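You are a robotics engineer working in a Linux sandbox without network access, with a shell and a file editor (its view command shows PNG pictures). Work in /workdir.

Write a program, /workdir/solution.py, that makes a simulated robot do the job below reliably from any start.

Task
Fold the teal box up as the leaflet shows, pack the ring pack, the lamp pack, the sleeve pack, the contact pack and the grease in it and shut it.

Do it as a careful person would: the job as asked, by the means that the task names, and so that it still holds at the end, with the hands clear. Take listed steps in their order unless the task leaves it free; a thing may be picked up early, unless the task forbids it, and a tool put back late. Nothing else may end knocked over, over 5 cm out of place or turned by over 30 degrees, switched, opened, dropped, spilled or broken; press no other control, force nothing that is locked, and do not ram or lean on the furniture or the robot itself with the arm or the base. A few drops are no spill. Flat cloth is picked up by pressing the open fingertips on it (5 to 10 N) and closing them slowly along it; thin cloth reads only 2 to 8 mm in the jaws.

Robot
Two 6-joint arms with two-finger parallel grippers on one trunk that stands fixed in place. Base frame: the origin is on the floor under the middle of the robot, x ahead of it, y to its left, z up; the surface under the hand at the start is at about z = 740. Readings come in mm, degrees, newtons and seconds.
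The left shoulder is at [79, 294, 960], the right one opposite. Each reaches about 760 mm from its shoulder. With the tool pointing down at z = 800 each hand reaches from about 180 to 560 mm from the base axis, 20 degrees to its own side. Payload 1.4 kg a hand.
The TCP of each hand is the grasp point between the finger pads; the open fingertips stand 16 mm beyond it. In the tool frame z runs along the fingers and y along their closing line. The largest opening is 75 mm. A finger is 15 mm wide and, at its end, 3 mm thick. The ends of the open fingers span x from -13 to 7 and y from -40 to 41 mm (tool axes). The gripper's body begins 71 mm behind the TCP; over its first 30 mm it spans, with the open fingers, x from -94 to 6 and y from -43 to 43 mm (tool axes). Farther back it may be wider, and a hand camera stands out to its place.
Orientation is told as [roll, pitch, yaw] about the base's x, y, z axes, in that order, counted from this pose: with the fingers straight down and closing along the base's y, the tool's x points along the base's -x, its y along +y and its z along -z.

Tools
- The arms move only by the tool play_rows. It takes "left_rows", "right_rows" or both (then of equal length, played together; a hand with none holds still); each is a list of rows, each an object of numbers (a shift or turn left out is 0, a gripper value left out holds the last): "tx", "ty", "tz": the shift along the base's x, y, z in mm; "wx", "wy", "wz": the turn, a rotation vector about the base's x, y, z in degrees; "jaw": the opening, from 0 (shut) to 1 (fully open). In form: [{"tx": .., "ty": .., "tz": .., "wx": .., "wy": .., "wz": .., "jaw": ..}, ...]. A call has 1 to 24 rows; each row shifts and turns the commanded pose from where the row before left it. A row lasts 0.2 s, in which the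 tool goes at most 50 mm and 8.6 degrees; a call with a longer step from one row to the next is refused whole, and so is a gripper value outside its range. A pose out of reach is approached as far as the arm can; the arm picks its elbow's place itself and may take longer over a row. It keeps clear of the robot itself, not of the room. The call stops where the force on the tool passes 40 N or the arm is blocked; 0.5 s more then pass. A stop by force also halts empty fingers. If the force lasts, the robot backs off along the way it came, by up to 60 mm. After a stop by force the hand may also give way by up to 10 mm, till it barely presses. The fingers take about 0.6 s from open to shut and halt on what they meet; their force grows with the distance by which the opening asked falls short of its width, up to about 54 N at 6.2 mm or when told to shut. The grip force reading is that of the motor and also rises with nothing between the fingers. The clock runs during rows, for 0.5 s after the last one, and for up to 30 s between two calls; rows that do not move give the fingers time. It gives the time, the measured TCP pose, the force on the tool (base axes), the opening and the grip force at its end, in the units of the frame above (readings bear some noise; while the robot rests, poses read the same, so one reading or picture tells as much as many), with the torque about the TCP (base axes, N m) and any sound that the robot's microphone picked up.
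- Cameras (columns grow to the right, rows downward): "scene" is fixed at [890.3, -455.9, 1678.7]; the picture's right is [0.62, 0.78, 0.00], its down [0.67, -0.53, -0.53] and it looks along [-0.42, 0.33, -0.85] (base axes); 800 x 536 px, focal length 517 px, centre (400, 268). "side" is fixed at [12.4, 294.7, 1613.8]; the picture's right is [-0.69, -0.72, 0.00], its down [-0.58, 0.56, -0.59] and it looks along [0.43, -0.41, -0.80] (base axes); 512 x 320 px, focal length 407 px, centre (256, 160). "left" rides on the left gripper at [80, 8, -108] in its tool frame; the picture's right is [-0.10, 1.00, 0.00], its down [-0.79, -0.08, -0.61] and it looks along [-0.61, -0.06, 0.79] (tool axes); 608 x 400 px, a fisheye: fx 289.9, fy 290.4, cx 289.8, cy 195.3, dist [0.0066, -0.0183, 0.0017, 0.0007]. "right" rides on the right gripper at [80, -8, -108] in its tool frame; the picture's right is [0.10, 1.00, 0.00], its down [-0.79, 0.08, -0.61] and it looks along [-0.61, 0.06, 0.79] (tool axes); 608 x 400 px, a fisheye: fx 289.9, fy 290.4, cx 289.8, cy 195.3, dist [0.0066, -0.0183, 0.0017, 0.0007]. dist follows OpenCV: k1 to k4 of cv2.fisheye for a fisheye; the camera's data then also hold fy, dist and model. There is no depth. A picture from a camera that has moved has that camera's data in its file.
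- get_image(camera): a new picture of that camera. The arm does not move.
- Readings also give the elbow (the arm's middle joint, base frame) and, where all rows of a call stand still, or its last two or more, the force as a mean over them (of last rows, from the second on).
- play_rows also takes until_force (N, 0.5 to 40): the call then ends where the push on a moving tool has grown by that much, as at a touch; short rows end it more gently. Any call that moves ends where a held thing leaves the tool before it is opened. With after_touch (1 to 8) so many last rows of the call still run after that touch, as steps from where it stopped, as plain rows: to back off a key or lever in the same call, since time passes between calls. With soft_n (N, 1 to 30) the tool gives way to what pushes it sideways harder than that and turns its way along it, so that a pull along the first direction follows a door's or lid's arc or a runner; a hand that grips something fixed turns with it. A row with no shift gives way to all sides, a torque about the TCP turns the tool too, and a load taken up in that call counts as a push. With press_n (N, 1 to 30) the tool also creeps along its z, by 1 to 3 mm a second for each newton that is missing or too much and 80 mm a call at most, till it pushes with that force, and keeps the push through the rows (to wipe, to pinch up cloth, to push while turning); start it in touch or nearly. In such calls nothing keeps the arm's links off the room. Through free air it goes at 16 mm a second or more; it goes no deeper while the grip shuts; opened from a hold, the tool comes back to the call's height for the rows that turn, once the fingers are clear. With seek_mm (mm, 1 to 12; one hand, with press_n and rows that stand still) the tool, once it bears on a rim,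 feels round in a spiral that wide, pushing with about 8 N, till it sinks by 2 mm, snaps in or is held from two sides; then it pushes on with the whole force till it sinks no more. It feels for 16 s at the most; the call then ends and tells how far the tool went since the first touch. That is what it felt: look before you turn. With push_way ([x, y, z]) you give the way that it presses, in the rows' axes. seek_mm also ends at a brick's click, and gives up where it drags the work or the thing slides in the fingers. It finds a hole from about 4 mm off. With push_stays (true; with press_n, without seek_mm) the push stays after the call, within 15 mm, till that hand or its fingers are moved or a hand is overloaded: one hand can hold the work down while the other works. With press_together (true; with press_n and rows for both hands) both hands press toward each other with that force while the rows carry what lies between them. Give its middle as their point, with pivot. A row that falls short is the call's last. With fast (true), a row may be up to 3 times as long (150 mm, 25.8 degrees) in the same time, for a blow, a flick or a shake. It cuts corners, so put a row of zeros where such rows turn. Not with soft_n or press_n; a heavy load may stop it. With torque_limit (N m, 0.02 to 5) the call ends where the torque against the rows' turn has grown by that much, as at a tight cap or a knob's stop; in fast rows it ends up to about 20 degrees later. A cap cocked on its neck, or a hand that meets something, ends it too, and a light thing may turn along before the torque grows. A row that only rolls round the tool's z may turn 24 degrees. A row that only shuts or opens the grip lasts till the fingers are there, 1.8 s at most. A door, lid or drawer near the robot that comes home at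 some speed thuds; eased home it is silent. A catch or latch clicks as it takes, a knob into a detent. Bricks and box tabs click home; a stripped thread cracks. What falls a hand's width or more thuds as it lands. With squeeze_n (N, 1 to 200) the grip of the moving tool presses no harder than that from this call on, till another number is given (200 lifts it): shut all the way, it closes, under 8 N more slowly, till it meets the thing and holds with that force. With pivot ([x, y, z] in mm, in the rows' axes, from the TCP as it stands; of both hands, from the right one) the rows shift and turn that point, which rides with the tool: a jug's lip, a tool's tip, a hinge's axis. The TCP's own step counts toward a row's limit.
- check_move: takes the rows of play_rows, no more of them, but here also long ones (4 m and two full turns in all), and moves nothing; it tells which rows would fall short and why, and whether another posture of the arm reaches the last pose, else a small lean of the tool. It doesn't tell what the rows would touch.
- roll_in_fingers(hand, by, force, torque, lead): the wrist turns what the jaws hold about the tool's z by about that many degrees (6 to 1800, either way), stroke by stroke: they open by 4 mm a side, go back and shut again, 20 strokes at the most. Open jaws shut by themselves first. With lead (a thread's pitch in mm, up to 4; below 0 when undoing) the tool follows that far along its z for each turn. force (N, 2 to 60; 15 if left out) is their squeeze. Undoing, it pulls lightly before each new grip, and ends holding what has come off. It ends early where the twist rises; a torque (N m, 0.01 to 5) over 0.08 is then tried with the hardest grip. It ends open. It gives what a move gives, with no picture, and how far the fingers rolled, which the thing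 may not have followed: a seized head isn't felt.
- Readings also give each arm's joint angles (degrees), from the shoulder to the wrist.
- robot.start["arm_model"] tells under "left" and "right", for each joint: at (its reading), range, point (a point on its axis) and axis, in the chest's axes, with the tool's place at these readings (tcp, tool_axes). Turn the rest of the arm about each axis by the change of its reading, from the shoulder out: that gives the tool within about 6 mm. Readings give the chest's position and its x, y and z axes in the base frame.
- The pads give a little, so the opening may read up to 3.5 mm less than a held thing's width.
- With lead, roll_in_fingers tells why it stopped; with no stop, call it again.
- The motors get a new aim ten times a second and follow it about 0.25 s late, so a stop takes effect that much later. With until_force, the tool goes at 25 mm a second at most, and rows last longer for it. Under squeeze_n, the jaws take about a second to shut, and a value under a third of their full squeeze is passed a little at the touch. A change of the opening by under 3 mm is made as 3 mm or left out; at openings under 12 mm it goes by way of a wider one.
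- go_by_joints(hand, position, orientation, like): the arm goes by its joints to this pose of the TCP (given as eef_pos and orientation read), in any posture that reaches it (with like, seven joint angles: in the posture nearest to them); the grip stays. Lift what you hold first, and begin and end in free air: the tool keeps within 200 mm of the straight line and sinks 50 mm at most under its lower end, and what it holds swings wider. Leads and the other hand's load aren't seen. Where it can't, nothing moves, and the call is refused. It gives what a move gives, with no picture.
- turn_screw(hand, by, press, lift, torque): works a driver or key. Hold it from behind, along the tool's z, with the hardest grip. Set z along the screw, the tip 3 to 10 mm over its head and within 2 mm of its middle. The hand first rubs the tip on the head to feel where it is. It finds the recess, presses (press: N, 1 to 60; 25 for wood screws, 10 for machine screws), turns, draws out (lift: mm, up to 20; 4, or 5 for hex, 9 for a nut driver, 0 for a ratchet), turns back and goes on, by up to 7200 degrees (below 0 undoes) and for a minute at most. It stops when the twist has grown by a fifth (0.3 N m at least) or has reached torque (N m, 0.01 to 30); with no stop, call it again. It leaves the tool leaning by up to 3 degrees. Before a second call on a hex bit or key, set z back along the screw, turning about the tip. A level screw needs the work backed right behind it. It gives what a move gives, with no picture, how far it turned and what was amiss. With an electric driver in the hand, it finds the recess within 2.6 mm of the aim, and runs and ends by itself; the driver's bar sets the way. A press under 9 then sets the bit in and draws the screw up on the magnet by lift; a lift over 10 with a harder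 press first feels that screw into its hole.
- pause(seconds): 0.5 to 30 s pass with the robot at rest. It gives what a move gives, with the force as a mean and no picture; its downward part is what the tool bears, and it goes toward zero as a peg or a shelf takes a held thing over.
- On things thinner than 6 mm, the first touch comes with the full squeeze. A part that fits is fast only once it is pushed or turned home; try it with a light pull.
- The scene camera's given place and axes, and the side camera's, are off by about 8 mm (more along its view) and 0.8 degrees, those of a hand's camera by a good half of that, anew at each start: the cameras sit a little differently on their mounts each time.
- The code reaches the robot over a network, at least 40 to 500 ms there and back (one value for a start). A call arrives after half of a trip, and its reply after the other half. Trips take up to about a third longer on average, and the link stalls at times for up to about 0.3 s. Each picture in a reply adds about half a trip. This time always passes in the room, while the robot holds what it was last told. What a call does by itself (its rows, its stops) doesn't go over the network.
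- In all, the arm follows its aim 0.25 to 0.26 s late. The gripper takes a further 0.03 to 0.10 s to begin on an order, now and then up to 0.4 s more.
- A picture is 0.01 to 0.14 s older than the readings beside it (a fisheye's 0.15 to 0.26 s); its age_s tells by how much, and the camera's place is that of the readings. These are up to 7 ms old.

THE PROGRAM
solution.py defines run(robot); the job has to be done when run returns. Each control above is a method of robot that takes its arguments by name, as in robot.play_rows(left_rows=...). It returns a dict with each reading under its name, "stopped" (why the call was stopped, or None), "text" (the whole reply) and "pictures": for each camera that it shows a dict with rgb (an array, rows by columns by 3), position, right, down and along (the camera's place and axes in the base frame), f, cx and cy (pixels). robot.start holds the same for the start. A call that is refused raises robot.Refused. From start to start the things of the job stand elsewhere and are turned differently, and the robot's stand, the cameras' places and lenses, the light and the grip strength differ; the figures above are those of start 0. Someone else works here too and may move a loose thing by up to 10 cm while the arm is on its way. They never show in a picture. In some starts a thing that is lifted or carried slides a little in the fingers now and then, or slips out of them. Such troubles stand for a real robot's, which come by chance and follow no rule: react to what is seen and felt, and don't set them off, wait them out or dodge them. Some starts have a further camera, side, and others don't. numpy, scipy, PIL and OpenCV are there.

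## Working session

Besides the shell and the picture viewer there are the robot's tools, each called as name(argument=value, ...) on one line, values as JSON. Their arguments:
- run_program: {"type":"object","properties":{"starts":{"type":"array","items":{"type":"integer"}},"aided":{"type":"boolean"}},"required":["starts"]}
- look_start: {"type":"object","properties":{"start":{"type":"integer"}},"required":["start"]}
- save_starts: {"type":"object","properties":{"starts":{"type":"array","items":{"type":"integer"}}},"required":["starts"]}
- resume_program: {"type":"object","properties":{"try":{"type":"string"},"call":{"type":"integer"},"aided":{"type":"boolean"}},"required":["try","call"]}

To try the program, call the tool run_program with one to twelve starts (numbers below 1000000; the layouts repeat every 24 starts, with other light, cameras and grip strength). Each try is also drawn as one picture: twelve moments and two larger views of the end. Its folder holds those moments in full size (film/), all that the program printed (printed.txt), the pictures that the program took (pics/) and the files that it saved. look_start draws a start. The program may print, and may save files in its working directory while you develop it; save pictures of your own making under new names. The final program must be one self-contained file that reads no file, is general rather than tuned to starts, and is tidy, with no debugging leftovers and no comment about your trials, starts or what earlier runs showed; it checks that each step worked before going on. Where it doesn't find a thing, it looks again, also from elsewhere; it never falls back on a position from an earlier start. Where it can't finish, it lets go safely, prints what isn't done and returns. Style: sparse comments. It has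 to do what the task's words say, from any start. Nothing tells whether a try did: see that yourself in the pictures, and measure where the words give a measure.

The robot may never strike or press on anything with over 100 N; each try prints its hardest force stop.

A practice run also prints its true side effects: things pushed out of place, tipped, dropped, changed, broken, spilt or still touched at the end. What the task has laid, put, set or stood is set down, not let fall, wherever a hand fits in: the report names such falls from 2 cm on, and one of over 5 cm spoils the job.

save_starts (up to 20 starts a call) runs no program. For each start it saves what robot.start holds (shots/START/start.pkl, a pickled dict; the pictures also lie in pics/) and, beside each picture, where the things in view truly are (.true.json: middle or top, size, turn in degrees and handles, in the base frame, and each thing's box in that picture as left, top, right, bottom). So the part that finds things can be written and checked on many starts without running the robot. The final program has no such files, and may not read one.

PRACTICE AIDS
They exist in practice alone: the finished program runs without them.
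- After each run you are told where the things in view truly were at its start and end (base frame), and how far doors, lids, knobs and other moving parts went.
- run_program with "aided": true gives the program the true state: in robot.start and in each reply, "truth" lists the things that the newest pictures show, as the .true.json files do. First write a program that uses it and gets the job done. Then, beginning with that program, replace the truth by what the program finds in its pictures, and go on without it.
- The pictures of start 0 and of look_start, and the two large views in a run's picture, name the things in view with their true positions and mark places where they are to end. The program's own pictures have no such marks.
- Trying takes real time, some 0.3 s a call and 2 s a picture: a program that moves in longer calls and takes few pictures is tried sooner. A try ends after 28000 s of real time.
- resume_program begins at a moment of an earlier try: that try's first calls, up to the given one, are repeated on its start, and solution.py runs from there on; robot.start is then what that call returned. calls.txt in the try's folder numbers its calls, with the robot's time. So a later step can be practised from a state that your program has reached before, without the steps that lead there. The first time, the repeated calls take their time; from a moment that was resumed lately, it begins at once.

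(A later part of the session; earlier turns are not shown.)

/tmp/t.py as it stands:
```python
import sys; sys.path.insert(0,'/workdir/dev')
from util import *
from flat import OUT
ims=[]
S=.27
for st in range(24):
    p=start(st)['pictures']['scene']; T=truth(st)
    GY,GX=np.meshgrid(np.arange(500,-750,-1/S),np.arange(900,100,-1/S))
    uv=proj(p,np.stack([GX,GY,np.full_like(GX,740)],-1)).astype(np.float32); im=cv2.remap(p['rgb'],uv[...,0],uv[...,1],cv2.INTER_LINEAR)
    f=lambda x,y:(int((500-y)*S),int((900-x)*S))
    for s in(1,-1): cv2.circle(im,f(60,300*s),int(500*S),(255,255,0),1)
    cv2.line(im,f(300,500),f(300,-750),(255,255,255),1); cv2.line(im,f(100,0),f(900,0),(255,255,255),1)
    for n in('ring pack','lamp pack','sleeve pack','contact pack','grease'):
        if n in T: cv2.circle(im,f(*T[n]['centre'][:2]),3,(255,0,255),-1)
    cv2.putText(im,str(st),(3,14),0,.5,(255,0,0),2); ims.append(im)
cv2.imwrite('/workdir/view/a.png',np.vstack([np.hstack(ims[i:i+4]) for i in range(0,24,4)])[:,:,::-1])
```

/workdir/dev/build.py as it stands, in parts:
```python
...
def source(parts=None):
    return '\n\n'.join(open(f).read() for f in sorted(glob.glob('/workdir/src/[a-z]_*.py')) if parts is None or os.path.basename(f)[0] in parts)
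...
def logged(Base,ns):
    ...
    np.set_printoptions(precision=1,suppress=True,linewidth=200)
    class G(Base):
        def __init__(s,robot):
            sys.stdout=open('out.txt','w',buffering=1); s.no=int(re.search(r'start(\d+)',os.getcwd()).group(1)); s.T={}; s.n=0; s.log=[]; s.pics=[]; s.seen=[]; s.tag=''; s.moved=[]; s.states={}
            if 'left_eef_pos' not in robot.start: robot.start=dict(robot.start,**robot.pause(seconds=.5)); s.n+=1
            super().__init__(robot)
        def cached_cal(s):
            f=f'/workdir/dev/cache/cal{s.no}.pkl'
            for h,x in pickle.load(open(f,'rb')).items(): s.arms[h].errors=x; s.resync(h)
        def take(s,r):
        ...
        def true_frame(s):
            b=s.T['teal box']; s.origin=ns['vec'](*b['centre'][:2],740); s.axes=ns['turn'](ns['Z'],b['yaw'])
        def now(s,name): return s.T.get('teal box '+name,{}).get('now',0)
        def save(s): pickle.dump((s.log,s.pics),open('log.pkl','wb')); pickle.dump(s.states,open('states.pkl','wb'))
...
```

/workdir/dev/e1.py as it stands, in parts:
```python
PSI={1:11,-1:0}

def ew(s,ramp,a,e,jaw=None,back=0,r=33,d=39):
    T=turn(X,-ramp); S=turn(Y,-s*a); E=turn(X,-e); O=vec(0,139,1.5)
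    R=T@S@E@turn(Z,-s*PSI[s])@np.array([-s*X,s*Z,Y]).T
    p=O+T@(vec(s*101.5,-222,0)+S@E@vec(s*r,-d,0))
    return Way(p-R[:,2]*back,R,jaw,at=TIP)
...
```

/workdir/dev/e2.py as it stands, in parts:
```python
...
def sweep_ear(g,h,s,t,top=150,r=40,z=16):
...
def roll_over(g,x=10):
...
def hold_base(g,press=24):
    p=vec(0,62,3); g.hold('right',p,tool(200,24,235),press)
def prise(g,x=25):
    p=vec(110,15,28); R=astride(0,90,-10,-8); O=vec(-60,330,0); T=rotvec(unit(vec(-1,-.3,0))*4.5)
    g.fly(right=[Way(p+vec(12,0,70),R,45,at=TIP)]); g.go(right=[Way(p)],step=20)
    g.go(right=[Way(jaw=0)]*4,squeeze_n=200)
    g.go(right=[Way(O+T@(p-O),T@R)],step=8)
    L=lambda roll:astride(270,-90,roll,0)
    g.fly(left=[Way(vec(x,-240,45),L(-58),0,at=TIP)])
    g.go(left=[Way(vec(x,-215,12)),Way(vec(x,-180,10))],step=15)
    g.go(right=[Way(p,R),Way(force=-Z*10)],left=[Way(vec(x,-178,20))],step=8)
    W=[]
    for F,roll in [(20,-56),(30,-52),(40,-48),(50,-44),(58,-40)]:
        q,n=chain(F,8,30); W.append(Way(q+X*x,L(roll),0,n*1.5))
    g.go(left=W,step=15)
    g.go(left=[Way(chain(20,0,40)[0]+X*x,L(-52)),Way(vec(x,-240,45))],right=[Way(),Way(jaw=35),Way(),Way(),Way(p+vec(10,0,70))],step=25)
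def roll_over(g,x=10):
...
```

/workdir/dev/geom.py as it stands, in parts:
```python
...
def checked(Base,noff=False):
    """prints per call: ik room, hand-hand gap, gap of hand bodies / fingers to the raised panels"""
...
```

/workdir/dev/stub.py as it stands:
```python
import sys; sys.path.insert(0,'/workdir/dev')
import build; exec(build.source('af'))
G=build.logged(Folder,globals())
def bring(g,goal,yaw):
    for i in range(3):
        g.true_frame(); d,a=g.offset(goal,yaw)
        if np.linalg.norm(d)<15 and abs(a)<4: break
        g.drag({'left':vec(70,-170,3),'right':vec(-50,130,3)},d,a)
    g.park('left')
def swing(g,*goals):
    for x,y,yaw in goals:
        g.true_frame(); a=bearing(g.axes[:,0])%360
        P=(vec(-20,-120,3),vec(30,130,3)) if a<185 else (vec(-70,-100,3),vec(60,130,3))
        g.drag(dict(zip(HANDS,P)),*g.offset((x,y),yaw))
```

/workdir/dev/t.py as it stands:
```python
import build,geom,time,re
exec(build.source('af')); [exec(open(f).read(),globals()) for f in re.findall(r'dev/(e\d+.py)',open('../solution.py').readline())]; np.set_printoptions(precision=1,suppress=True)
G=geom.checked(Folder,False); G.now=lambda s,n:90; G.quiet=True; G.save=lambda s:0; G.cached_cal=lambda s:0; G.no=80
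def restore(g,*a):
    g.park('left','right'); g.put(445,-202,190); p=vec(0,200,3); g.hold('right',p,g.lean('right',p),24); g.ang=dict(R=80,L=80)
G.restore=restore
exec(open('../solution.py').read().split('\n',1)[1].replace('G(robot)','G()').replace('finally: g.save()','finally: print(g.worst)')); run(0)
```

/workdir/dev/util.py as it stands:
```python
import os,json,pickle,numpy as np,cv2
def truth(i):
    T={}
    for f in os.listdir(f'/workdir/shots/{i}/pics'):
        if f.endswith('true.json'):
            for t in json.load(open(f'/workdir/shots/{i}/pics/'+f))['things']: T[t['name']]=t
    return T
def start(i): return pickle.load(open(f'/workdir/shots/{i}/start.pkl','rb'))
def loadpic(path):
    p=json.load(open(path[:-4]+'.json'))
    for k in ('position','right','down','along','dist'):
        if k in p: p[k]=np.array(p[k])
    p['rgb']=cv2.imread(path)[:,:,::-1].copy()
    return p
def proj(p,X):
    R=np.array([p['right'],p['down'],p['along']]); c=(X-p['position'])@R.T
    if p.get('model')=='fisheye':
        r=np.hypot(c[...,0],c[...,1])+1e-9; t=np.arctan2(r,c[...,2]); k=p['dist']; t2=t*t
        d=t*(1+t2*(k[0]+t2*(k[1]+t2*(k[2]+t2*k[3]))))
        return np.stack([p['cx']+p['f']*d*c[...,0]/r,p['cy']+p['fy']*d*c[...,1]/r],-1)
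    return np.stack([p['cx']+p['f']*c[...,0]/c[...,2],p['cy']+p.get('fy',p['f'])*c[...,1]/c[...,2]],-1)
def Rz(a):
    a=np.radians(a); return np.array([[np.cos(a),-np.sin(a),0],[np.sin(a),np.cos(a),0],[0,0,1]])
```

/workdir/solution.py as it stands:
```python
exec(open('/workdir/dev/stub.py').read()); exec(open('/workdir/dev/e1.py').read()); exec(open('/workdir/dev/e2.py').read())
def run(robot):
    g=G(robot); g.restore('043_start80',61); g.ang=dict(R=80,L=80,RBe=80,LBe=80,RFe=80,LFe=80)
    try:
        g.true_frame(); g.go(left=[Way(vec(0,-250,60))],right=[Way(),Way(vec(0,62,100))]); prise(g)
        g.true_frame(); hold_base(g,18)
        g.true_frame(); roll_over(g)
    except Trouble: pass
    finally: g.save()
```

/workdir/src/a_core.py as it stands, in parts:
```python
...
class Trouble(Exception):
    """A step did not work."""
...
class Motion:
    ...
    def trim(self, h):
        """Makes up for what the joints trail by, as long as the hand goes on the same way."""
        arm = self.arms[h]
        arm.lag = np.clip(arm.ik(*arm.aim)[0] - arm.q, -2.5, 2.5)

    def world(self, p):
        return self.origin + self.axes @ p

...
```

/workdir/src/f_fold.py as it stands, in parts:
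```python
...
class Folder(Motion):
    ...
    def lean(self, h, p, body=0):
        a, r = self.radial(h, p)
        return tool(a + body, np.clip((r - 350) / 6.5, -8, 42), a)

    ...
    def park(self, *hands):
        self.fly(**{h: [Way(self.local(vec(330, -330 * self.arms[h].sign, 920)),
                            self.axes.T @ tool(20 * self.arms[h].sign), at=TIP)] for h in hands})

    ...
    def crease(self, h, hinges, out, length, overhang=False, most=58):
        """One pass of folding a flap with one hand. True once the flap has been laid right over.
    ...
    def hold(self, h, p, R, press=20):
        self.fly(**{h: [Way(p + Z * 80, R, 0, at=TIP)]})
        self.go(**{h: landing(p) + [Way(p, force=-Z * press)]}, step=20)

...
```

View /workdir/view/a.png

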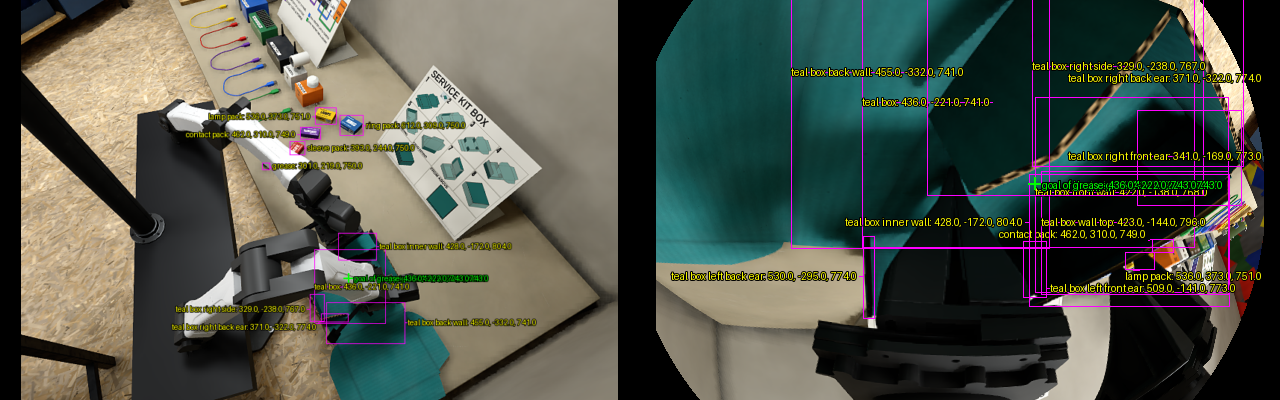

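```bash
cd /workdir
cut -c1-170 runs/041_start80/out.txt | head -24; sed -n 3,12p runs/041_start80/solution.py
```

```text
#21 ear t=57 l[126 -158 76] e[-2 -1 0] F[2 -2 3] o30/0 | 446,-202,190 RFe=19
#22 go t=59 l[135 -117 21] e[0 1 1] F[-1 -1 -4] o30/0 | 446,-202,190 
#23 go t=61 l[135 -117 21] e[0 1 1] F[1 -3 3] o2/55 | 446,-202,190 RFe=28
#24 go t=63 l[135 -107 88] e[0 -4 -11] F[-1 1 -2] o2/55 | 447,-208,190 t19 z782 B=6 Lid=14 RFe=5
#25 go t=66 l[105 -91 129] e[4 0 -1] F[0 -4 3] o2/55 | 446,-212,190 t22 z792 B=2 Lid=20 RFe=1
#26 go t=68 l[80 -94 121] e[2 0 0] F[1 -3 1] o2/55 | 446,-212,190 t23 z792 B=3 F=-4 I=-1 Lid=19 RBe=-4 T=-1
#27 go t=71 l[78 -96 117] e[8 4 10] F[5 -5 2] o7/55 | 446,-211,190 t22 z790 B=5 F=-6 Lid=18 RBe=-6 RFe=-1 T=-2
#28 go t=74 l[104 -93 125] e[2 -2 -5] F[-3 -1 -3] o2/55 | 446,-210,190 t21 z789 B=4 F=-2 Lid=17 RBe=-2 RFe=1
#29 go t=76 l[104 -127 128] e[1 1 -4] F[1 0 1] o22/0 | 445,-202,190 B=-2 LBe=1 Lid=2 RBe=-1 RFe=8 T=0
#30 go t=77 l[103 -127 175] e[0 0 -3] F[0 1 -4] o22/0 | 445,-202,190 
#31 ear t=80 l[-134 -156 79] e[0 1 3] F[7 -3 2] o30/0 | 445,-202,190 I=0 LFe=22
#32 go t=83 l[-141 -127 26] e[-7 -10 7] F[7 -9 4] o30/0 | 445,-202,190 t1 z742 LFe=20
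#33 go t=85 l[-134 -116 28] e[1 1 8] F[0 0 1] o0/40 | 446,-202,189 t1 z742 F=1 LFe=24
#34 go t=87 l[-137 -107 93] e[-2 -4 -6] F[-10 5 -4] o0/42 | 446,-202,189 t1 z742 
#35 go t=90 l[-101 -91 127] e[0 0 -3] F[-9 6 -3] o0/40 | 446,-202,189 t1 z742 
#36 go t=92 l[-79 -95 117] e[0 0 -4] F[-2 1 -4] o0/42 | 446,-202,189 t1 z742 
#37 go t=94 l[-70 -99 111] e[-1 1 4] F[1 0 0] o0/41 | 446,-202,189 t1 z742 
#38 go t=98 l[-102 -89 133] e[1 2 3] F[-5 4 0] o0/42 | 446,-202,189 t1 z742 
#39 go t=100 l[-104 -124 134] e[-2 1 -4] F[-5 4 -3] o22/0 | 446,-202,189 t1 z742 
#40 go t=101 l[-106 -124 179] e[-2 1 -5] F[-2 2 -2] o22/0 | 446,-202,189 t1 z742 
#41 park t=104 l[18 -542 180] e[-3 1 0] F[-3 1 0] o22/0 | 446,-202,189 t1 z742 R=77
    g=G(robot); g.restore('040_start80',20)
    try:
        for s in (1,-1): g.true_frame(); ear(g,s)
        g.park('left')
    except Trouble: pass
    finally: g.save()
```

```bash
cd /workdir/dev; sed -n 2,14p ../runs/040_start80/solution.py; cat >> e2.py <<'E'
def ear(g,s,ramp=22,top=170):
    bend=lambda a:-np.interp(a,(128,150,160,170,180),(0,12,19,26,30))
    w=ew(s,0,0,28,30,48); g.fly(left=[Way(w.point+Z*30,w.R,30,at=TIP)])
    g.go(left=[ew(s,0,0,28,30,b) for b in(52,32)],step=12); g.trim('left')
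    g.go(left=[ew(s,0,0,28,30,b) for b in(28,0)],step=10)
    g.go(left=[Way(jaw=0)]*4,squeeze_n=200); g.arms['left'].lag*=0
    if g.read['left_opening']<1.2 and not g.quiet: raise Trouble('missed')
    g.go(left=[ew(s,ramp*k,0,28*(1-k)) for k in (.3,.6,1)]+[ew(s,ramp,a,0) for a in range(15,121,15)],step=30)
    g.go(left=[ew(s,ramp,a,bend(a)) for a in np.linspace(130,top,7)]+[Way()]*15)
    g.go(left=[ew(s,ramp,a,bend(a)) for a in (155,140,128,92)]+[Way(jaw=22)]*3+[ew(s,ramp,92,0,22,35)])
    g.go(left=[Way(g.tip('left')+Z*50)])
def cracks(g):
    g.S,g.N,g.push,g.rows=8,20,.1,10
    for s in (-1,1):
        for k in range(3):
            g.true_frame(); g.crease('right',[vec(s*124,-83,0)],270,60.5,most=50)
            if g.now(SIDES[s][:-4]+'front ear')>12: break
E
sed -i "s/    class G(Base):\n        def __init__(s,robot)/XX/; s/^    class G(Base):$/    class G(Base):\n        quiet=False/" build.py
cat > ../solution.py <<'E'
exec(open('/workdir/dev/stub.py').read()); exec(open('/workdir/dev/e1.py').read()); exec(open('/workdir/dev/e2.py').read())
def run(robot):
    g=G(robot); g.cached_cal()
    try:
        top={8:166,56:172,80:178,104:172}[g.no]
        g.park('left','right'); bring(g,(445,-200),190); cracks(g)
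        g.true_frame(); p=vec(0,200,3); g.hold('right',p,g.lean('right',p),24)
        for s in (1,-1): g.true_frame(); ear(g,s,top=top)
        g.ang=dict(R=90,L=90)
        g.true_frame(); p=vec(0,-170,3); g.hold('left',p,g.lean('left',p),18); g.go(right=[Way(),Way(vec(0,200,100))])
        for s in (-1,1): g.true_frame(); sweep_ear(g,'right',s,1)
        g.true_frame(); hold_base(g,18); g.go(left=[Way(),Way(vec(0,-170,100))]); g.ang=dict(R=90,L=90,RBe=80,LBe=80)
        for s in (-1,1): g.true_frame(); sweep_ear(g,'left',s,-1)
        g.go(left=[Way(vec(0,-200,90))],right=[Way(),Way(vec(0,62,100))])
        g.true_frame(); prise(g)
        g.true_frame(); hold_base(g,18)
        g.true_frame(); roll_over(g)
    except Trouble as e: print(e)
    finally: g.save()
E
sed -i 's/p=vec(110,15,28); R=astride(0,90,-10,-8)/p=vec(102,15,28); R=astride(0,90,0,-8)/' e2.py
sed -i "s/G.restore=restore/G.restore=restore; G.cached_cal=lambda g:g.put(445,-202,190); bring=lambda *a:0/" t.py; python3 t.py
```

```text
def run(robot):
    g=G(robot); g.cached_cal()
    try:
        bring(g,(445,-200),191); cracks(g)
        g.true_frame(); p=vec(0,200,3); g.hold('right',p,g.lean('right',p),24)
        for s in (1,-1): g.true_frame(); ear(g,s)
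        g.park('left')
    except Trouble: pass
    finally: g.save()
go  t=16 room 24 gap 999 body 10 rtable
go  t=32 room 24 gap 999 body 9 rtable
go  t=48 room 8 gap 999 body 41 ltable
go  t=89 room -5 gap 999 body 87 ltable
go  t=91 room -5 gap 999 body 167 ltable
go  t=95 room 5 gap 999 body 79 ltable
slant (6.0, 230, 40)
slant (7.5, 240, 40)
go  t=129 room 50 gap 149 body 4 rRBe
slant (7.5, 120, 40)
slant (12.0, 90, 40)
go  t=180 room 50 gap 999 body 2 rRBe
go  t=191 room 6 gap 73 body 38 lR
go  t=193 room 4 gap 61 body 39 lR
go  t=195 room 7 gap 69 body 42 lRFe
go  t=197 room 7 gap 69 body 42 lRFe
[np.float64(-5.493997758976278), np.float64(61.419616972605446), np.float64(1.7455415629761457)]
```

```bash
cd /workdir/dev; cat > t3.py <<'E'
import build,geom
exec(build.source('af')); exec(open('e1.py').read()); np.set_printoptions(precision=0,suppress=True)
g=geom.checked(Folder)(); g.put(445,-202,190)
for s in (1,-1):
  for psi in (0,6,11,-6):
    PSI[s]=psi
    for a,e,ramp in ((0,28,0),(150,-12,22),(170,-26,22),(178,-29,22)):
        w=ew(s,ramp,a,e); R=g.axes@w.R; q,room=g.arms['left'].ik(g.world(w.point)-R@TIP,R); print(s,psi,a,q,round(room),end=' | ')
    print()
E
python3 t3.py
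```

```text
1 0 0 [  58.   49.  140.  -69.   71. -101.] -3 | 1 0 150 [ 44.  30. 116. -20.  66.  40.] 20 | 1 0 170 [ 45.  33. 100.   8.  71.  54.] 22 | 1 0 178 [43. 36. 94. 16. 69. 59.] 26 | 
1 6 0 [  55.   48.  139.  -65.   62. -103.] 5 | 1 6 150 [ 46.  29. 122. -30.  71.  43.] 18 | 1 6 170 [ 46.  30. 106.   1.  77.  56.] 19 | 1 6 178 [45. 33. 99. 10. 75. 61.] 22 | 
1 11 0 [  52.   47.  137.  -60.   55. -106.] 12 | 1 11 150 [ 47.  28. 126. -38.  76.  45.] 15 | 1 11 170 [ 48.  28. 110.  -4.  82.  58.] 16 | 1 11 178 [ 47.  31. 104.   6.  81.  63.] 19 | 
1 -6 0 [ 62.  50. 140. -72.  80. -99.] -10 | 1 -6 150 [ 43.  32. 109.  -9.  61.  37.] 24 | 1 -6 170 [43. 37. 93. 16. 65. 51.] 26 | 1 -6 178 [42. 40. 87. 23. 63. 56.] 30 | 
-1 0 0 [21. 77. 56.  3. 41. 52.] 14 | -1 0 150 [ 33.  44.  88.   6.  47. -93.] 25 | -1 0 170 [  36.   46.   77.   27.   59. -118.] 0 | -1 0 178 [  38.   44.   79.   26.   64. -123.] -5 | 
-1 6 0 [ 22.  72.  68. -10.  46.  56.] 26 | -1 6 150 [ 31.  47.  84.   9.  39. -96.] 22 | -1 6 170 [  34.   49.   70.   35.   53. -122.] -4 | -1 6 178 [  36.   48.   72.   35.   59. -127.] -9 | 
-1 11 0 [ 23.  69.  76. -18.  51.  59.] 34 | -1 11 150 [ 29.  49.  80.  13.  33. -99.] 18 | -1 11 170 [  33.   53.   62.   44.   48. -126.] -8 | -1 11 178 [  35.   52.   64.   43.   54. -131.] -13 | 
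-1 -6 0 [20. 86. 36. 21. 36. 46.] 2 | -1 -6 150 [ 35.  42.  90.   4.  54. -91.] 27 | -1 -6 170 [  38.   43.   83.   20.   65. -114.] 4 | -1 -6 178 [  40.   42.   85.   18.   70. -120.] -2 | 
```

```bash
cd /workdir/dev; sed -i 's/PSI={1:11,-1:0}/PSI={1:11,-1:-4}/' e1.py; sed -i 's/top={8:166,56:172,80:178,104:172}/top={8:162,56:166,80:170,104:170}/' ../solution.py; python3 t.py | head -5
```

```text
go  t=16 room 24 gap 999 body 10 rtable
go  t=32 room 24 gap 999 body 9 rtable
go  t=48 room 8 gap 999 body 41 ltable
go  t=76 room 6 gap 999 body 33 ltable
go  t=77 room 6 gap 999 body 33 ltable
```

run_program(starts=[8,56,80,104], aided=true)

```text
start 8: the program ran to its end; ended at 208 s after 83 calls; force stops 0; side effects: kitbox is still touched; kitbox inner is still touched; picture: runs/045_start8/film.png
truly, at the start (base frame, mm): teal box middle [505.0, 21.0, 741.0], turned 161.0 degrees; ring pack middle [612.0, 309.0, 750.0], turned -54.0 degrees; teal box inside top [505.0, 19.0, 743.0], turned 161.0 degrees; lamp pack middle [536.0, 373.0, 751.0], turned -38.0 degrees; sleeve pack middle [393.0, 244.0, 750.0], turned -137.0 degrees; contact pack middle [462.0, 310.0, 749.0], turned 155.0 degrees; grease middle [301.0, 219.0, 750.0], turned -89.0 degrees; teal box right back ear middle [347.0, -43.0, 741.0], turned to 0.0 degrees (shut 90.0, open 0.0); teal box right side middle [384.0, 63.0, 741.0], turned to 0.0 degrees (shut 90.0, open 0.0); teal box right lid wing middle [320.0, -152.0, 741.0], turned to 0.0 degrees (shut 90.0, open 0.0); teal box right front ear middle [422.0, 169.0, 741.0], turned to -0.0 degrees (shut 90.0, open 0.0); teal box back wall middle [468.0, -86.0, 741.0], turned to -0.0 degrees (shut 90.0,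 open 0.0); green patch lead middle [287.0, 473.0, 743.0]; green patch plug middle [405.0, 439.0, 745.0], turned -78.0 degrees; teal box lid middle [432.0, -188.0, 741.0], turned to 0.0 degrees (shut 90.0, open 0.0); teal box front wall middle [543.0, 128.0, 741.0], turned to -0.0 degrees (shut 90.0, open 0.0)
truly, at the end (base frame, mm): teal box middle [437.0, -244.0, 741.0], turned -168.0 degrees; ring pack middle [612.0, 309.0, 750.0], turned -54.0 degrees; teal box inside top [437.0, -245.0, 743.0], turned -168.0 degrees; lamp pack middle [536.0, 373.0, 751.0], turned -38.0 degrees; sleeve pack middle [393.0, 244.0, 750.0], turned -137.0 degrees; contact pack middle [462.0, 310.0, 749.0], turned 155.0 degrees; grease middle [301.0, 219.0, 750.0], turned -89.0 degrees; teal box wall top middle [411.0, -123.0, 784.0], turned to 26.4 degrees (shut 90.0, open 0.0); teal box front wall middle [415.0, -141.0, 761.0], turned to 47.4 degrees (shut 90.0, open 0.0); teal box inner wall middle [410.0, -117.0, 813.0], turned to 4.5 degrees (shut 90.0, open 0.0); teal box back wall middle [460.0, -355.0, 741.0], turned to 0.0 degrees (shut 90.0, open 0.0); teal box right front ear middle [338.0, -171.0, 775.0], turned to 75.1 degrees (shut 90.0, open 0.0); teal box right back ear middle [374.0, -354.0, 775.0], turned to 66.3 degrees (shut 90.0, open 0.0); teal box left back ear middle [535.0, -316.0, 775.0], turned to 74.9 degrees (shut 90.0, open 0.0); teal box left front ear middle [498.0, -139.0, 775.0], turned to 77.4 degrees (shut 90.0, open 0.0); teal box right side middle [330.0, -266.0, 767.0], turned to 73.1 degrees (shut 90.0, open 0.0)
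truly, parts that move: teal box right back ear turns from 90 (shut) to 0 (open) degrees: 0 at the start, -14.9 to 125.9 on the way, 66.3 at the end; teal box right side turns from 90 (shut) to 0 (open) degrees: 0 at the start, -0.1 to 89.8 on the way, 73.1 at the end; teal box right lid wing turns from 90 (shut) to 0 (open) degrees: 0 at the start, 0 to 0.2 on the way, 0.2 at the end; teal box right front ear turns from 90 (shut) to 0 (open) degrees: -0 at the start, -11.2 to 141.2 on the way, 75.1 at the end; teal box back wall turns from 90 (shut) to 0 (open) degrees: -0 at the start, -2.6 to 8.5 on the way, 0 at the end; teal box lid turns from 90 (shut) to 0 (open) degrees: 0 at the start, 0 to 20.9 on the way, 6.1 at the end; teal box front wall turns from 90 (shut) to 0 (open) degrees: -0 at the start, -2.3 to 81.8 on the way, 47.4 at the end; teal box lid flap turns from 90 (shut) to 0 (open) degrees: 0 at the start, 0 to 0 on the way, 0 at the end

start 56: the program ran to its end; ended at 87 s after 35 calls; force stops 0; side effects: kitbox lid is still touched; picture: runs/045_start56/film.png
truly, at the start (base frame, mm): teal box middle [505.0, 21.0, 741.0], turned 161.0 degrees; ring pack middle [612.0, 309.0, 750.0], turned -54.0 degrees; teal box inside top [505.0, 19.0, 743.0], turned 161.0 degrees; lamp pack middle [536.0, 373.0, 751.0], turned -38.0 degrees; sleeve pack middle [393.0, 244.0, 750.0], turned -137.0 degrees; contact pack middle [462.0, 310.0, 749.0], turned 155.0 degrees; grease middle [301.0, 219.0, 750.0], turned -89.0 degrees; teal box right back ear middle [347.0, -43.0, 741.0], turned to 0.0 degrees (shut 90.0, open 0.0); teal box right side middle [384.0, 63.0, 741.0], turned to 0.0 degrees (shut 90.0, open 0.0);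 teal box right lid wing middle [320.0, -152.0, 741.0], turned to 0.0 degrees (shut 90.0, open 0.0); teal box right front ear middle [422.0, 169.0, 741.0], turned to -0.0 degrees (shut 90.0, open 0.0); green patch lead middle [287.0, 473.0, 743.0]; green patch plug middle [405.0, 439.0, 745.0], turned -78.0 degrees; teal box back wall middle [468.0, -86.0, 741.0], turned to -0.0 degrees (shut 90.0, open 0.0); teal box lid middle [432.0, -188.0, 741.0], turned to 0.0 degrees (shut 90.0, open 0.0); teal box front wall middle [543.0, 128.0, 741.0], turned to -0.0 degrees (shut 90.0, open 0.0)
truly, at the end (base frame, mm): teal box middle [451.0, -200.0, 742.0], turned -171.0 degrees; ring pack middle [612.0, 309.0, 750.0], turned -54.0 degrees; teal box inside top [451.0, -202.0, 744.0], turned -171.0 degrees; lamp pack middle [536.0, 373.0, 751.0], turned -38.0 degrees; sleeve pack middle [393.0, 244.0, 750.0], turned -137.0 degrees; contact pack middle [462.0, 310.0, 749.0], turned 155.0 degrees; grease middle [301.0, 219.0, 750.0], turned -89.0 degrees; teal box lid middle [484.0, -419.0, 741.0], turned to 1.9 degrees (shut 90.0, open 0.0); teal box left front ear middle [561.0, -72.0, 752.0], turned to 21.7 degrees (shut 90.0, open 0.0); teal box back wall middle [468.0, -312.0, 742.0], turned to -2.4 degrees (shut 90.0, open 0.0); teal box right lid wing middle [368.0, -440.0, 742.0], turned to 0.1 degrees (shut 90.0, open 0.0); teal box left lid wing middle [601.0, -405.0, 742.0], turned to 0.2 degrees (shut 90.0, open 0.0); teal box lid flap middle [499.0, -521.0, 742.0], turned to 0.1 degrees (shut 90.0, open 0.0); teal box wall top middle [429.0, -59.0, 742.0], turned to 1.3 degrees (shut 90.0, open 0.0); teal box right back ear middle [360.0, -327.0, 769.0],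 turned to -8.0 degrees (shut 90.0, open 0.0); teal box inner wall middle [425.0, -30.0, 743.0], turned to 1.3 degrees (shut 90.0, open 0.0)
truly, parts that move: teal box right back ear turns from 90 (shut) to 0 (open) degrees: 0 at the start, -22.3 to 0 on the way, -8 at the end; teal box right side turns from 90 (shut) to 0 (open) degrees: 0 at the start, 0 to 0 on the way, -0 at the end; teal box right lid wing turns from 90 (shut) to 0 (open) degrees: 0 at the start, 0 to 0.1 on the way, 0.1 at the end; teal box right front ear turns from 90 (shut) to 0 (open) degrees: -0 at the start, -19.5 to 54.5 on the way, -1 at the end; teal box back wall turns from 90 (shut) to 0 (open) degrees: -0 at the start, -2.4 to 6 on the way, -2.4 at the end; teal box lid turns from 90 (shut) to 0 (open) degrees: 0 at the start, 0 to 19.8 on the way, 1.9 at the end; teal box front wall turns from 90 (shut) to 0 (open) degrees: -0 at the start, -1.6 to -0 on the way, -1.6 at the end; teal box lid flap turns from 90 (shut) to 0 (open) degrees: 0 at the start, 0 to 0.1 on the way, 0.1 at the end

start 80: the program ran to its end; ended at 131 s after 50 calls; force stops 0; side effects: kitbox lid is still touched; picture: runs/045_start80/film.png
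truly, at the start (base frame, mm): teal box middle [505.0, 21.0, 741.0], turned 161.0 degrees; ring pack middle [612.0, 309.0, 750.0], turned -54.0 degrees; teal box inside top [505.0, 19.0, 743.0], turned 161.0 degrees; lamp pack middle [536.0, 373.0, 751.0], turned -38.0 degrees; sleeve pack middle [393.0, 244.0, 750.0], turned -137.0 degrees; contact pack middle [462.0, 310.0, 749.0], turned 155.0 degrees; grease middle [301.0, 219.0, 750.0], turned -89.0 degrees; teal box right back ear middle [347.0, -43.0, 741.0], turned to 0.0 degrees (shut 90.0, open 0.0); teal box right side middle [384.0, 63.0, 741.0], turned to 0.0 degrees (shut 90.0, open 0.0); teal box right lid wing middle [320.0, -152.0, 741.0], turned to 0.0 degrees (shut 90.0, open 0.0); teal box back wall middle [468.0, -86.0, 741.0], turned to -0.0 degrees (shut 90.0, open 0.0); teal box right front ear middle [422.0, 169.0, 741.0], turned to -0.0 degrees (shut 90.0, open 0.0); teal box lid middle [432.0, -188.0, 741.0], turned to 0.0 degrees (shut 90.0, open 0.0); green patch lead middle [287.0, 473.0, 743.0]; green patch plug middle [405.0, 439.0, 745.0], turned -78.0 degrees; teal box front wall middle [543.0, 128.0, 741.0], turned to -0.0 degrees (shut 90.0, open 0.0)
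truly, at the end (base frame, mm): teal box middle [435.0, -205.0, 743.0], turned -169.0 degrees; ring pack middle [612.0, 309.0, 750.0], turned -54.0 degrees; teal box inside top [435.0, -206.0, 744.0], turned -169.0 degrees; lamp pack middle [536.0, 373.0, 751.0], turned -38.0 degrees; sleeve pack middle [393.0, 244.0, 750.0], turned -137.0 degrees; contact pack middle [462.0, 310.0, 749.0], turned 155.0 degrees; grease middle [301.0, 219.0, 750.0], turned -89.0 degrees; teal box lid middle [477.0, -422.0, 742.0], turned to 2.5 degrees (shut 90.0, open 0.0); teal box back wall middle [457.0, -316.0, 742.0], turned to -2.6 degrees (shut 90.0, open 0.0); teal box left front ear middle [524.0, -72.0, 766.0], turned to -3.7 degrees (shut 90.0, open 0.0); teal box right lid wing middle [363.0, -448.0, 742.0], turned to 0.1 degrees (shut 90.0, open 0.0); teal box left lid wing middle [593.0, -403.0, 742.0], turned to 0.3 degrees (shut 90.0, open 0.0); teal box lid flap middle [497.0, -523.0, 743.0], turned to 0.1 degrees (shut 90.0, open 0.0); teal box right back ear middle [350.0, -335.0, 770.0], turned to -8.9 degrees (shut 90.0, open 0.0); teal box left back ear middle [566.0, -293.0, 768.0], turned to -0.9 degrees (shut 90.0, open 0.0); teal box left side middle [544.0, -183.0, 767.0], turned to 68.6 degrees (shut 90.0, open 0.0)
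truly, parts that move: teal box right back ear turns from 90 (shut) to 0 (open) degrees: 0 at the start, -23.3 to 0.1 on the way, -8.9 at the end; teal box right side turns from 90 (shut) to 0 (open) degrees: 0 at the start, -0.1 to 84.8 on the way, 84.8 at the end; teal box right lid wing turns from 90 (shut) to 0 (open) degrees: 0 at the start, 0 to 0.1 on the way, 0.1 at the end; teal box back wall turns from 90 (shut) to 0 (open) degrees: -0 at the start, -2.6 to 9.3 on the way, -2.6 at the end; teal box right front ear turns from 90 (shut) to 0 (open) degrees: -0 at the start, -19.5 to 54.1 on the way, -0.4 at the end; teal box lid turns from 90 (shut) to 0 (open) degrees: 0 at the start, 0 to 21 on the way, 2.5 at the end; teal box front wall turns from 90 (shut) to 0 (open) degrees: -0 at the start, -6.2 to 0.8 on the way, -6.2 at the end; teal box lid flap turns from 90 (shut) to 0 (open) degrees: 0 at the start, 0 to 0.1 on the way, 0.1 at the end

start 104: the program ran to its end; ended at 106 s after 40 calls; force stops 0; side effects: kitbox lid is still touched; picture: runs/045_start104/film.png
truly, at the start (base frame, mm): teal box middle [505.0, 21.0, 741.0], turned 161.0 degrees; ring pack middle [612.0, 309.0, 750.0], turned -54.0 degrees; teal box inside top [505.0, 19.0, 743.0], turned 161.0 degrees; lamp pack middle [536.0, 373.0, 751.0], turned -38.0 degrees; sleeve pack middle [393.0, 244.0, 750.0], turned -137.0 degrees; contact pack middle [462.0, 310.0, 749.0], turned 155.0 degrees; grease middle [301.0, 219.0, 750.0], turned -89.0 degrees; teal box right back ear middle [347.0, -43.0, 741.0], turned to 0.0 degrees (shut 90.0, open 0.0); teal box right side middle [384.0, 63.0, 741.0], turned to 0.0 degrees (shut 90.0, open 0.0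); teal box right lid wing middle [320.0, -152.0, 741.0], turned to 0.0 degrees (shut 90.0, open 0.0); green patch plug middle [405.0, 439.0, 745.0], turned -78.0 degrees; teal box right front ear middle [422.0, 169.0, 741.0], turned to -0.0 degrees (shut 90.0, open 0.0); teal box back wall middle [468.0, -86.0, 741.0], turned to -0.0 degrees (shut 90.0, open 0.0); green patch lead middle [287.0, 473.0, 743.0]; teal box lid middle [432.0, -188.0, 741.0], turned to 0.0 degrees (shut 90.0, open 0.0); green patch plug middle [382.0, 551.0, 745.0], turned -78.0 degrees
truly, at the end (base frame, mm): teal box middle [447.0, -207.0, 742.0], turned -171.0 degrees; ring pack middle [612.0, 309.0, 750.0], turned -54.0 degrees; teal box inside top [447.0, -209.0, 744.0], turned -171.0 degrees; lamp pack middle [536.0, 373.0, 751.0], turned -38.0 degrees; sleeve pack middle [393.0, 244.0, 750.0], turned -137.0 degrees; contact pack middle [462.0, 310.0, 749.0], turned 155.0 degrees; grease middle [301.0, 219.0, 750.0], turned -89.0 degrees; teal box lid middle [481.0, -426.0, 741.0], turned to 1.9 degrees (shut 90.0, open 0.0); teal box left front ear middle [557.0, -80.0, 754.0], turned to 26.5 degrees (shut 90.0, open 0.0); teal box back wall middle [464.0, -319.0, 742.0], turned to -2.5 degrees (shut 90.0, open 0.0); teal box right lid wing middle [365.0, -447.0, 742.0], turned to 0.1 degrees (shut 90.0, open 0.0); teal box lid flap middle [496.0, -528.0, 742.0], turned to 0.1 degrees (shut 90.0, open 0.0); teal box left lid wing middle [598.0, -412.0, 742.0], turned to 0.3 degrees (shut 90.0, open 0.0); teal box wall top middle [425.0, -66.0, 742.0], turned to 0.7 degrees (shut 90.0, open 0.0); teal box front wall middle [430.0, -95.0, 742.0], turned to 0.8 degrees (shut 90.0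, open 0.0); teal box inner wall middle [421.0, -37.0, 743.0], turned to 0.7 degrees (shut 90.0, open 0.0)
truly, parts that move: teal box right back ear turns from 90 (shut) to 0 (open) degrees: 0 at the start, -23.3 to 0 on the way, -9.1 at the end; teal box right side turns from 90 (shut) to 0 (open) degrees: 0 at the start, -0.1 to 85.1 on the way, 85.1 at the end; teal box right lid wing turns from 90 (shut) to 0 (open) degrees: 0 at the start, 0 to 0.1 on the way, 0.1 at the end; teal box right front ear turns from 90 (shut) to 0 (open) degrees: -0 at the start, -19.2 to 53.6 on the way, -0.7 at the end; teal box back wall turns from 90 (shut) to 0 (open) degrees: -0 at the start, -2.5 to 10 on the way, -2.5 at the end; teal box lid turns from 90 (shut) to 0 (open) degrees: 0 at the start, 0 to 20.4 on the way, 1.9 at the end; teal box lid flap turns from 90 (shut) to 0 (open) degrees: 0 at the start, 0 to 0.1 on the way, 0.1 at the end; teal box left lid wing turns from 90 (shut) to 0 (open) degrees: 0 at the start, 0 to 0.3 on the way, 0.3 at the end
```

```bash
cd /workdir; cat > dev/ev.py <<'E'
import sys,glob,re
for f in sorted(glob.glob(f'/workdir/runs/{sys.argv[1]}_*/out.txt')):
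    print('==',f.split('/')[-2]); o=[]
    for l in open(f):
        l=l.rstrip()
        if l.startswith('#'):
            a=l.split(); t=l.split('|')[-1].split()
            ch=' '.join(x for x in t[1:] if '=' in x and abs(int(x.split('=')[1]))>7)
            if a[1]!='go' and a[1]!='pic': o.append(f'\n{a[0]}{a[1]}@{t[0]}')
            if "['" in l or 'N ' in l or 'block' in l: o.append(l[:150])
            if ch: o.append(f'{a[0]}:{ch}')
        elif not l.startswith('slant'): o.append(l)
    print(' '.join(o))
E
python3 dev/ev.py 045
```

```text
== 045_start104

#1park@505,21,161 
#2drag@505,21,161 
#5drag@441,-188,183 
#7park@443,-200,187 
#8crease@443,-200,187 
#12crease@445,-202,188 
#14crease@445,-203,188 
#18crease@445,-204,189 #18:LFe=58 #19:LFe=26 
#20crease@445,-206,189 
#24crease@446,-207,189 #24:RFe=54 #25:RFe=23 
#26hold@446,-209,189 
#28ear@446,-209,189 #31:RFe=28 #32:Lid=20 #33:B=10 Lid=19 RBe=-21 RFe=-18 #34:Lid=18 RBe=-23 RFe=-19 #35:RBe=-9 #36:R=85 
#37ear@447,-207,189 #39:LFe=24 #40:LFe=26 missed
== 045_start56

#1park@505,21,161 
#2drag@505,21,161 
#5drag@451,-169,179 
#7drag@452,-191,183 
#9park@448,-198,187 
#10crease@448,-198,187 
#14crease@450,-201,188 #14:LFe=53 #15:LFe=22 
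#16crease@450,-202,188 
#20crease@450,-200,188 #20:RFe=54 #21:RFe=23 
#22hold@451,-201,189 
#24ear@451,-201,189 #27:RFe=28 #28:Lid=20 #29:RBe=-22 RFe=-20 #30:RBe=-8 
#32ear@451,-200,189 missed
== 045_start8

#1park@505,21,161 
#2drag@505,21,161 
#5drag@438,-196,182 
#7drag@436,-203,186 
#9park@443,-203,188 
#10crease@443,-203,188 
#14crease@444,-207,189 #14:LFe=8 
#16crease@444,-208,189 
#20crease@444,-211,190 #20:LFe=60 #21:LFe=27 
#22crease@444,-212,190 
#26crease@446,-217,190 #26:RFe=53 #27:RFe=22 
#28hold@446,-218,190 
#30ear@446,-217,190 #33:RFe=28 #34:Lid=21 #35:B=8 RBe=-15 RFe=-11 
#38ear@444,-216,191 #38:LFe=26 #40:LFe=29 #42:Lid=20 #43:LBe=-27 LFe=-24 Lid=16 #44:LBe=-11 L=84 
#46hold@431,-214,193 
#49sweep_ear@431,-214,193 #50:LBe=143 L=76 #51:LBe=76 
#52sweep_ear@430,-214,193 #52:R=80 #53:RBe=126 R=88 #54:RBe=67 R=80 
#55hold@430,-213,192 
#58sweep_ear@430,-213,192 #59:LFe=145 L=74 #60:LFe=77 
#61sweep_ear@430,-213,192 #62:RFe=141 R=75 #63:RFe=75 
#65prise@430,-213,192 #67:LBe=75 R=89 #68:R=88 
#69prise@427,-217,192 #71:F=9 R=90 #72:F=17 I=13 RFe=76 R=88 T=46 #73:RBe=66 RFe=75 R=82 T=20 
#74hold@437,-243,192 
#76roll_over@437,-243,192 #77:T=22 #78:F=54 LFe=78 RFe=78 R=76 T=26 #79:F=53 LFe=77 RFe=77 T=25 #80:F=36 RFe=75 T=32 #81:F=40 I=8 T=38 #82:F=82 LFe=87 RFe=87 R=73 #83:F=47 LFe=77 RFe=75 T=26
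== 045_start80

#1park@505,21,161 
#2drag@505,21,161 
#5drag@441,-187,182 
#7drag@439,-201,186 
#9park@443,-201,188 
#10crease@443,-201,188 
#14crease@443,-205,189 #14:LFe=12 
#16crease@443,-207,189 
#20crease@444,-208,190 #20:LFe=66 #21:LFe=30 
#22crease@444,-208,190 
#26crease@443,-206,189 
#28crease@443,-206,189 
#32crease@444,-207,189 #32:RFe=54 #33:RFe=23 
#34hold@444,-207,189 
#36ear@444,-207,189 #39:RFe=28 #40:Lid=21 #41:B=9 Lid=19 RBe=-21 RFe=-18 #42:Lid=18 RBe=-23 RFe=-20 #43:RBe=-9 #44:R=85 
#45ear@446,-206,189 #47:LFe=26 #48:LFe=22 #49:LFe=17 Lid=9 #50:L=69 a move was stopped
```

```bash
cd /workdir/runs
sed -n '/^#37/,$p' 045_start104/out.txt; sed -n '/^#32/,$p' 045_start56/out.txt; sed -n '/^#45/,$p' 045_start80/out.txt; sed -n '/^#38/,/^#41/p;/^#65/,/^#73/p' 045_start8/out.txt
```

```text
#37 ear t=100 l[-137 -162 69] e[1 -2 -4] F[3 0 2] o30/0 | 447,-207,189 t1 z742 I=1
#38 go t=102 l[-132 -151 26] e[5 -5 -9] F[-2 0 0] o30/0 | 447,-207,189 t1 z742 
#39 go t=104 l[-131 -125 32] e[4 -8 12] F[9 -7 4] o30/0 | 447,-207,189 t1 z742 LFe=24
#40 go t=106 l[-128 -121 32] e[6 -4 12] F[-4 2 0] o0/42 | 447,-207,189 t1 z742 F=1 LFe=26
missed
#32 ear t=82 l[-137 -161 66] e[1 -2 -6] F[3 -1 1] o30/0 | 451,-200,189 t1 z742 I=1
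#33 go t=84 l[-131 -150 25] e[6 -4 -10] F[2 -2 0] o30/0 | 451,-200,189 t1 z742 
#34 go t=85 l[-132 -119 33] e[2 -1 13] F[-6 3 -2] o30/0 | 451,-200,189 t1 z742 
#35 go t=87 l[-133 -118 34] e[2 -1 14] F[-1 1 0] o0/42 | 451,-200,189 t1 z742 
missed
#45 ear t=118 l[-137 -161 69] e[1 -1 -3] F[9 -3 2] o30/0 | 446,-206,189 t1 z742 I=1
#46 go t=120 l[-134 -148 35] e[2 -2 1] F[0 -1 1] o30/0 | 446,-206,189 t1 z742 
#47 go t=121 l[-132 -126 18] e[3 -9 -2] F[-1 -3 1] o30/0 | 446,-206,189 t1 z742 LFe=26
#48 go t=123 l[-129 -126 14] e[5 -8 -5] F[0 -1 1] o2/56 | 446,-206,189 t1 z742 F=1 LFe=22
#49 go t=128 l[-106 -98 128] e[-21 -6 2] F[-4 2 -2] o2/55 | 435,-206,191 t10 z765 B=2 F=-6 LBe=-2 LFe=17 Lid=9
#50 go t=131 stopped in row 9 (left hand): the held thing left the tool; the commanded pose is now the measured one l[-76 -93 120] e[-4 -2 1] F[0 -1 0] o0/42 | 435,-205,191 t1 z743 B=-3 LBe=-1 LFe=-4 L=69 Lid=2
a move was stopped
#38 ear t=95 l[-140 -160 76] e[-2 0 4] F[5 -1 2] o30/0 | 444,-216,191 t1 z743 I=0 LFe=26
#39 go t=97 l[-136 -147 38] e[1 -2 3] F[3 -2 1] o30/0 | 444,-216,191 t1 z743 
#40 go t=98 l[-135 -116 19] e[0 1 -1] F[-6 3 0] o30/0 | 444,-216,191 t1 z743 LFe=29
#41 go t=100 l[-135 -117 17] e[-1 1 -2] F[-7 3 -1] o2/55 | 444,-216,191 t0 z743 F=1
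#65 prise t=170 r[112 14 99] e[-2 -1 1] F[-2 1 0] o45/0 | 430,-213,192 
#66 go t=172 r[100 13 30] e[-2 -2 2] F[2 0 1] o45/0 | 430,-213,192 
#67 go t=174 r[99 13 30] e[-3 -2 2] F[0 1 2] o2/55 | 430,-215,191 LBe=75 R=89
#68 go t=175 r[102 18 51] e[1 -1 -4] F[-1 0 -2] o2/55 | 427,-217,192 t5 z757 R=88
#69 prise t=178 l[26 -239 47] e[1 1 2] F[1 -1 0] o0/41 | 427,-217,192 t5 z757 
#70 go t=180 l[27 -180 13] e[2 0 3] F[2 -2 2] o0/41 | 427,-218,192 t5 z757 
#71 go t=182 l[26 -181 14] e[1 -3 -6] F[-1 0 -2] o0/42 r[102 15 29] e[0 0 1] F[-3 0 10] o2/55 | 427,-216,191 F=9 I=4 R=90 T=5
#72 go t=184 l[27 -147 62] e[2 -16 -17] F[2 -4 -2] o0/42 | 428,-216,191 F=17 I=13 RFe=76 R=88 T=46
#73 go t=187 l[24 -239 44] e[-1 1 -1] F[-3 3 -3] o0/41 r[115 11 97] e[3 -4 -1] F[1 1 -4] o35/0 | 437,-243,192 F=3 I=1 RBe=66 RFe=75 R=82 T=20
```

```bash
cd /workdir/dev; cat > t4.py <<'E'
import build,pickle,glob,re
exec(build.source('a')); np.set_printoptions(precision=2,suppress=True,linewidth=200)
for run in sorted(glob.glob('../runs/045_*')):
    S={n:pickle.loads(v) for n,v in pickle.load(open(run+'/states.pkl','rb')).items()}
    fl=[int(m.group(1)) for l in open(run+'/out.txt') if (m:=re.match(r'#(\d+) (?!go)',l))]
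    for h in HANDS:
        a=Arm(h); D=[];E=[];Q=[]
        for n in fl:
            if n-1 not in S: continue
            q0,q1=[a.ik(*S[k]['arms'][h]['aim'])[0] for k in(n-1,n)]
            if abs(q1-q0).max()<1: continue
            D.append(q1-q0); E.append(q1-S[n]['arms'][h]['q']); Q.append(q1)
        D,E=np.array(D),np.array(E); o=[]
        for j in range(6):
            p,m=E[D[:,j]>3,j],E[D[:,j]<-3,j]
            o.append(f"{p.mean():5.2f}±{p.std():.2f}/{m.mean():5.2f}±{m.std():.2f}")
        print(run[-7:],h[0],len(D),' | '.join(o))
E
python3 t4.py 2>/dev/null
```

```text
tart104 l 5  0.34±0.08/ 0.00±0.11 | -0.26±0.40/-0.23±0.00 | -0.09±0.26/ 0.65±0.61 | -0.46±1.04/-0.30±0.08 |   nan±nan/-0.16±0.02 |  0.20±0.01/-0.05±0.18
tart104 r 9 -0.14±0.23/-0.64±0.53 |  0.11±0.60/ 0.83±1.19 |  0.67±0.86/-0.10±0.79 |  0.52±0.13/ 0.76±2.98 |  0.27±0.14/ 7.99±0.98 |  0.05±0.29/-1.55±1.57
start56 l 6  0.09±0.08/ 0.06±0.12 |  0.22±0.41/-0.49±0.00 |  0.13±0.26/-0.27±0.14 |  0.41±0.39/-0.52±0.23 |   nan±nan/-0.20±0.11 |  0.15±0.13/-0.24±0.10
start56 r 8  0.16±0.23/-0.70±0.59 |  0.51±0.59/-0.35±0.00 |  0.52±0.56/-0.27±0.84 |  0.16±0.06/ 0.29±2.77 |  0.30±0.08/ 8.90±0.84 |  0.04±0.22/-1.66±1.58
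_start8 l 11 -0.06±0.19/-0.03±0.13 |  0.41±0.16/-0.26±0.15 |  0.05±0.19/-0.05±0.32 |  0.55±0.06/-0.33±0.44 |  0.48±0.00/-0.24±0.05 |  0.21±0.18/-0.35±0.21
_start8 r 15 -0.06±0.12/-0.71±0.25 |  0.33±0.23/-0.18±0.08 | -0.03±0.39/-0.21±0.47 |  0.30±0.32/ 0.46±2.56 |  0.35±0.12/ 4.39±3.79 |  0.04±0.13/-1.12±0.97
start80 l 6  0.25±0.15/-0.02±0.24 |  0.15±0.24/ 0.28±0.00 |  0.39±0.42/-0.26±0.02 | -0.01±0.27/-0.50±0.19 |   nan±nan/-0.14±0.02 |  0.34±0.26/-0.34±0.30
start80 r 12 -0.02±0.10/-0.62±0.42 |  1.07±1.47/-0.77±0.00 |  0.30±0.29/-0.38±0.49 |  0.52±0.16/-0.32±3.08 |  0.28±0.11/ 6.97±1.91 |  0.12±0.21/-1.62±0.92
```

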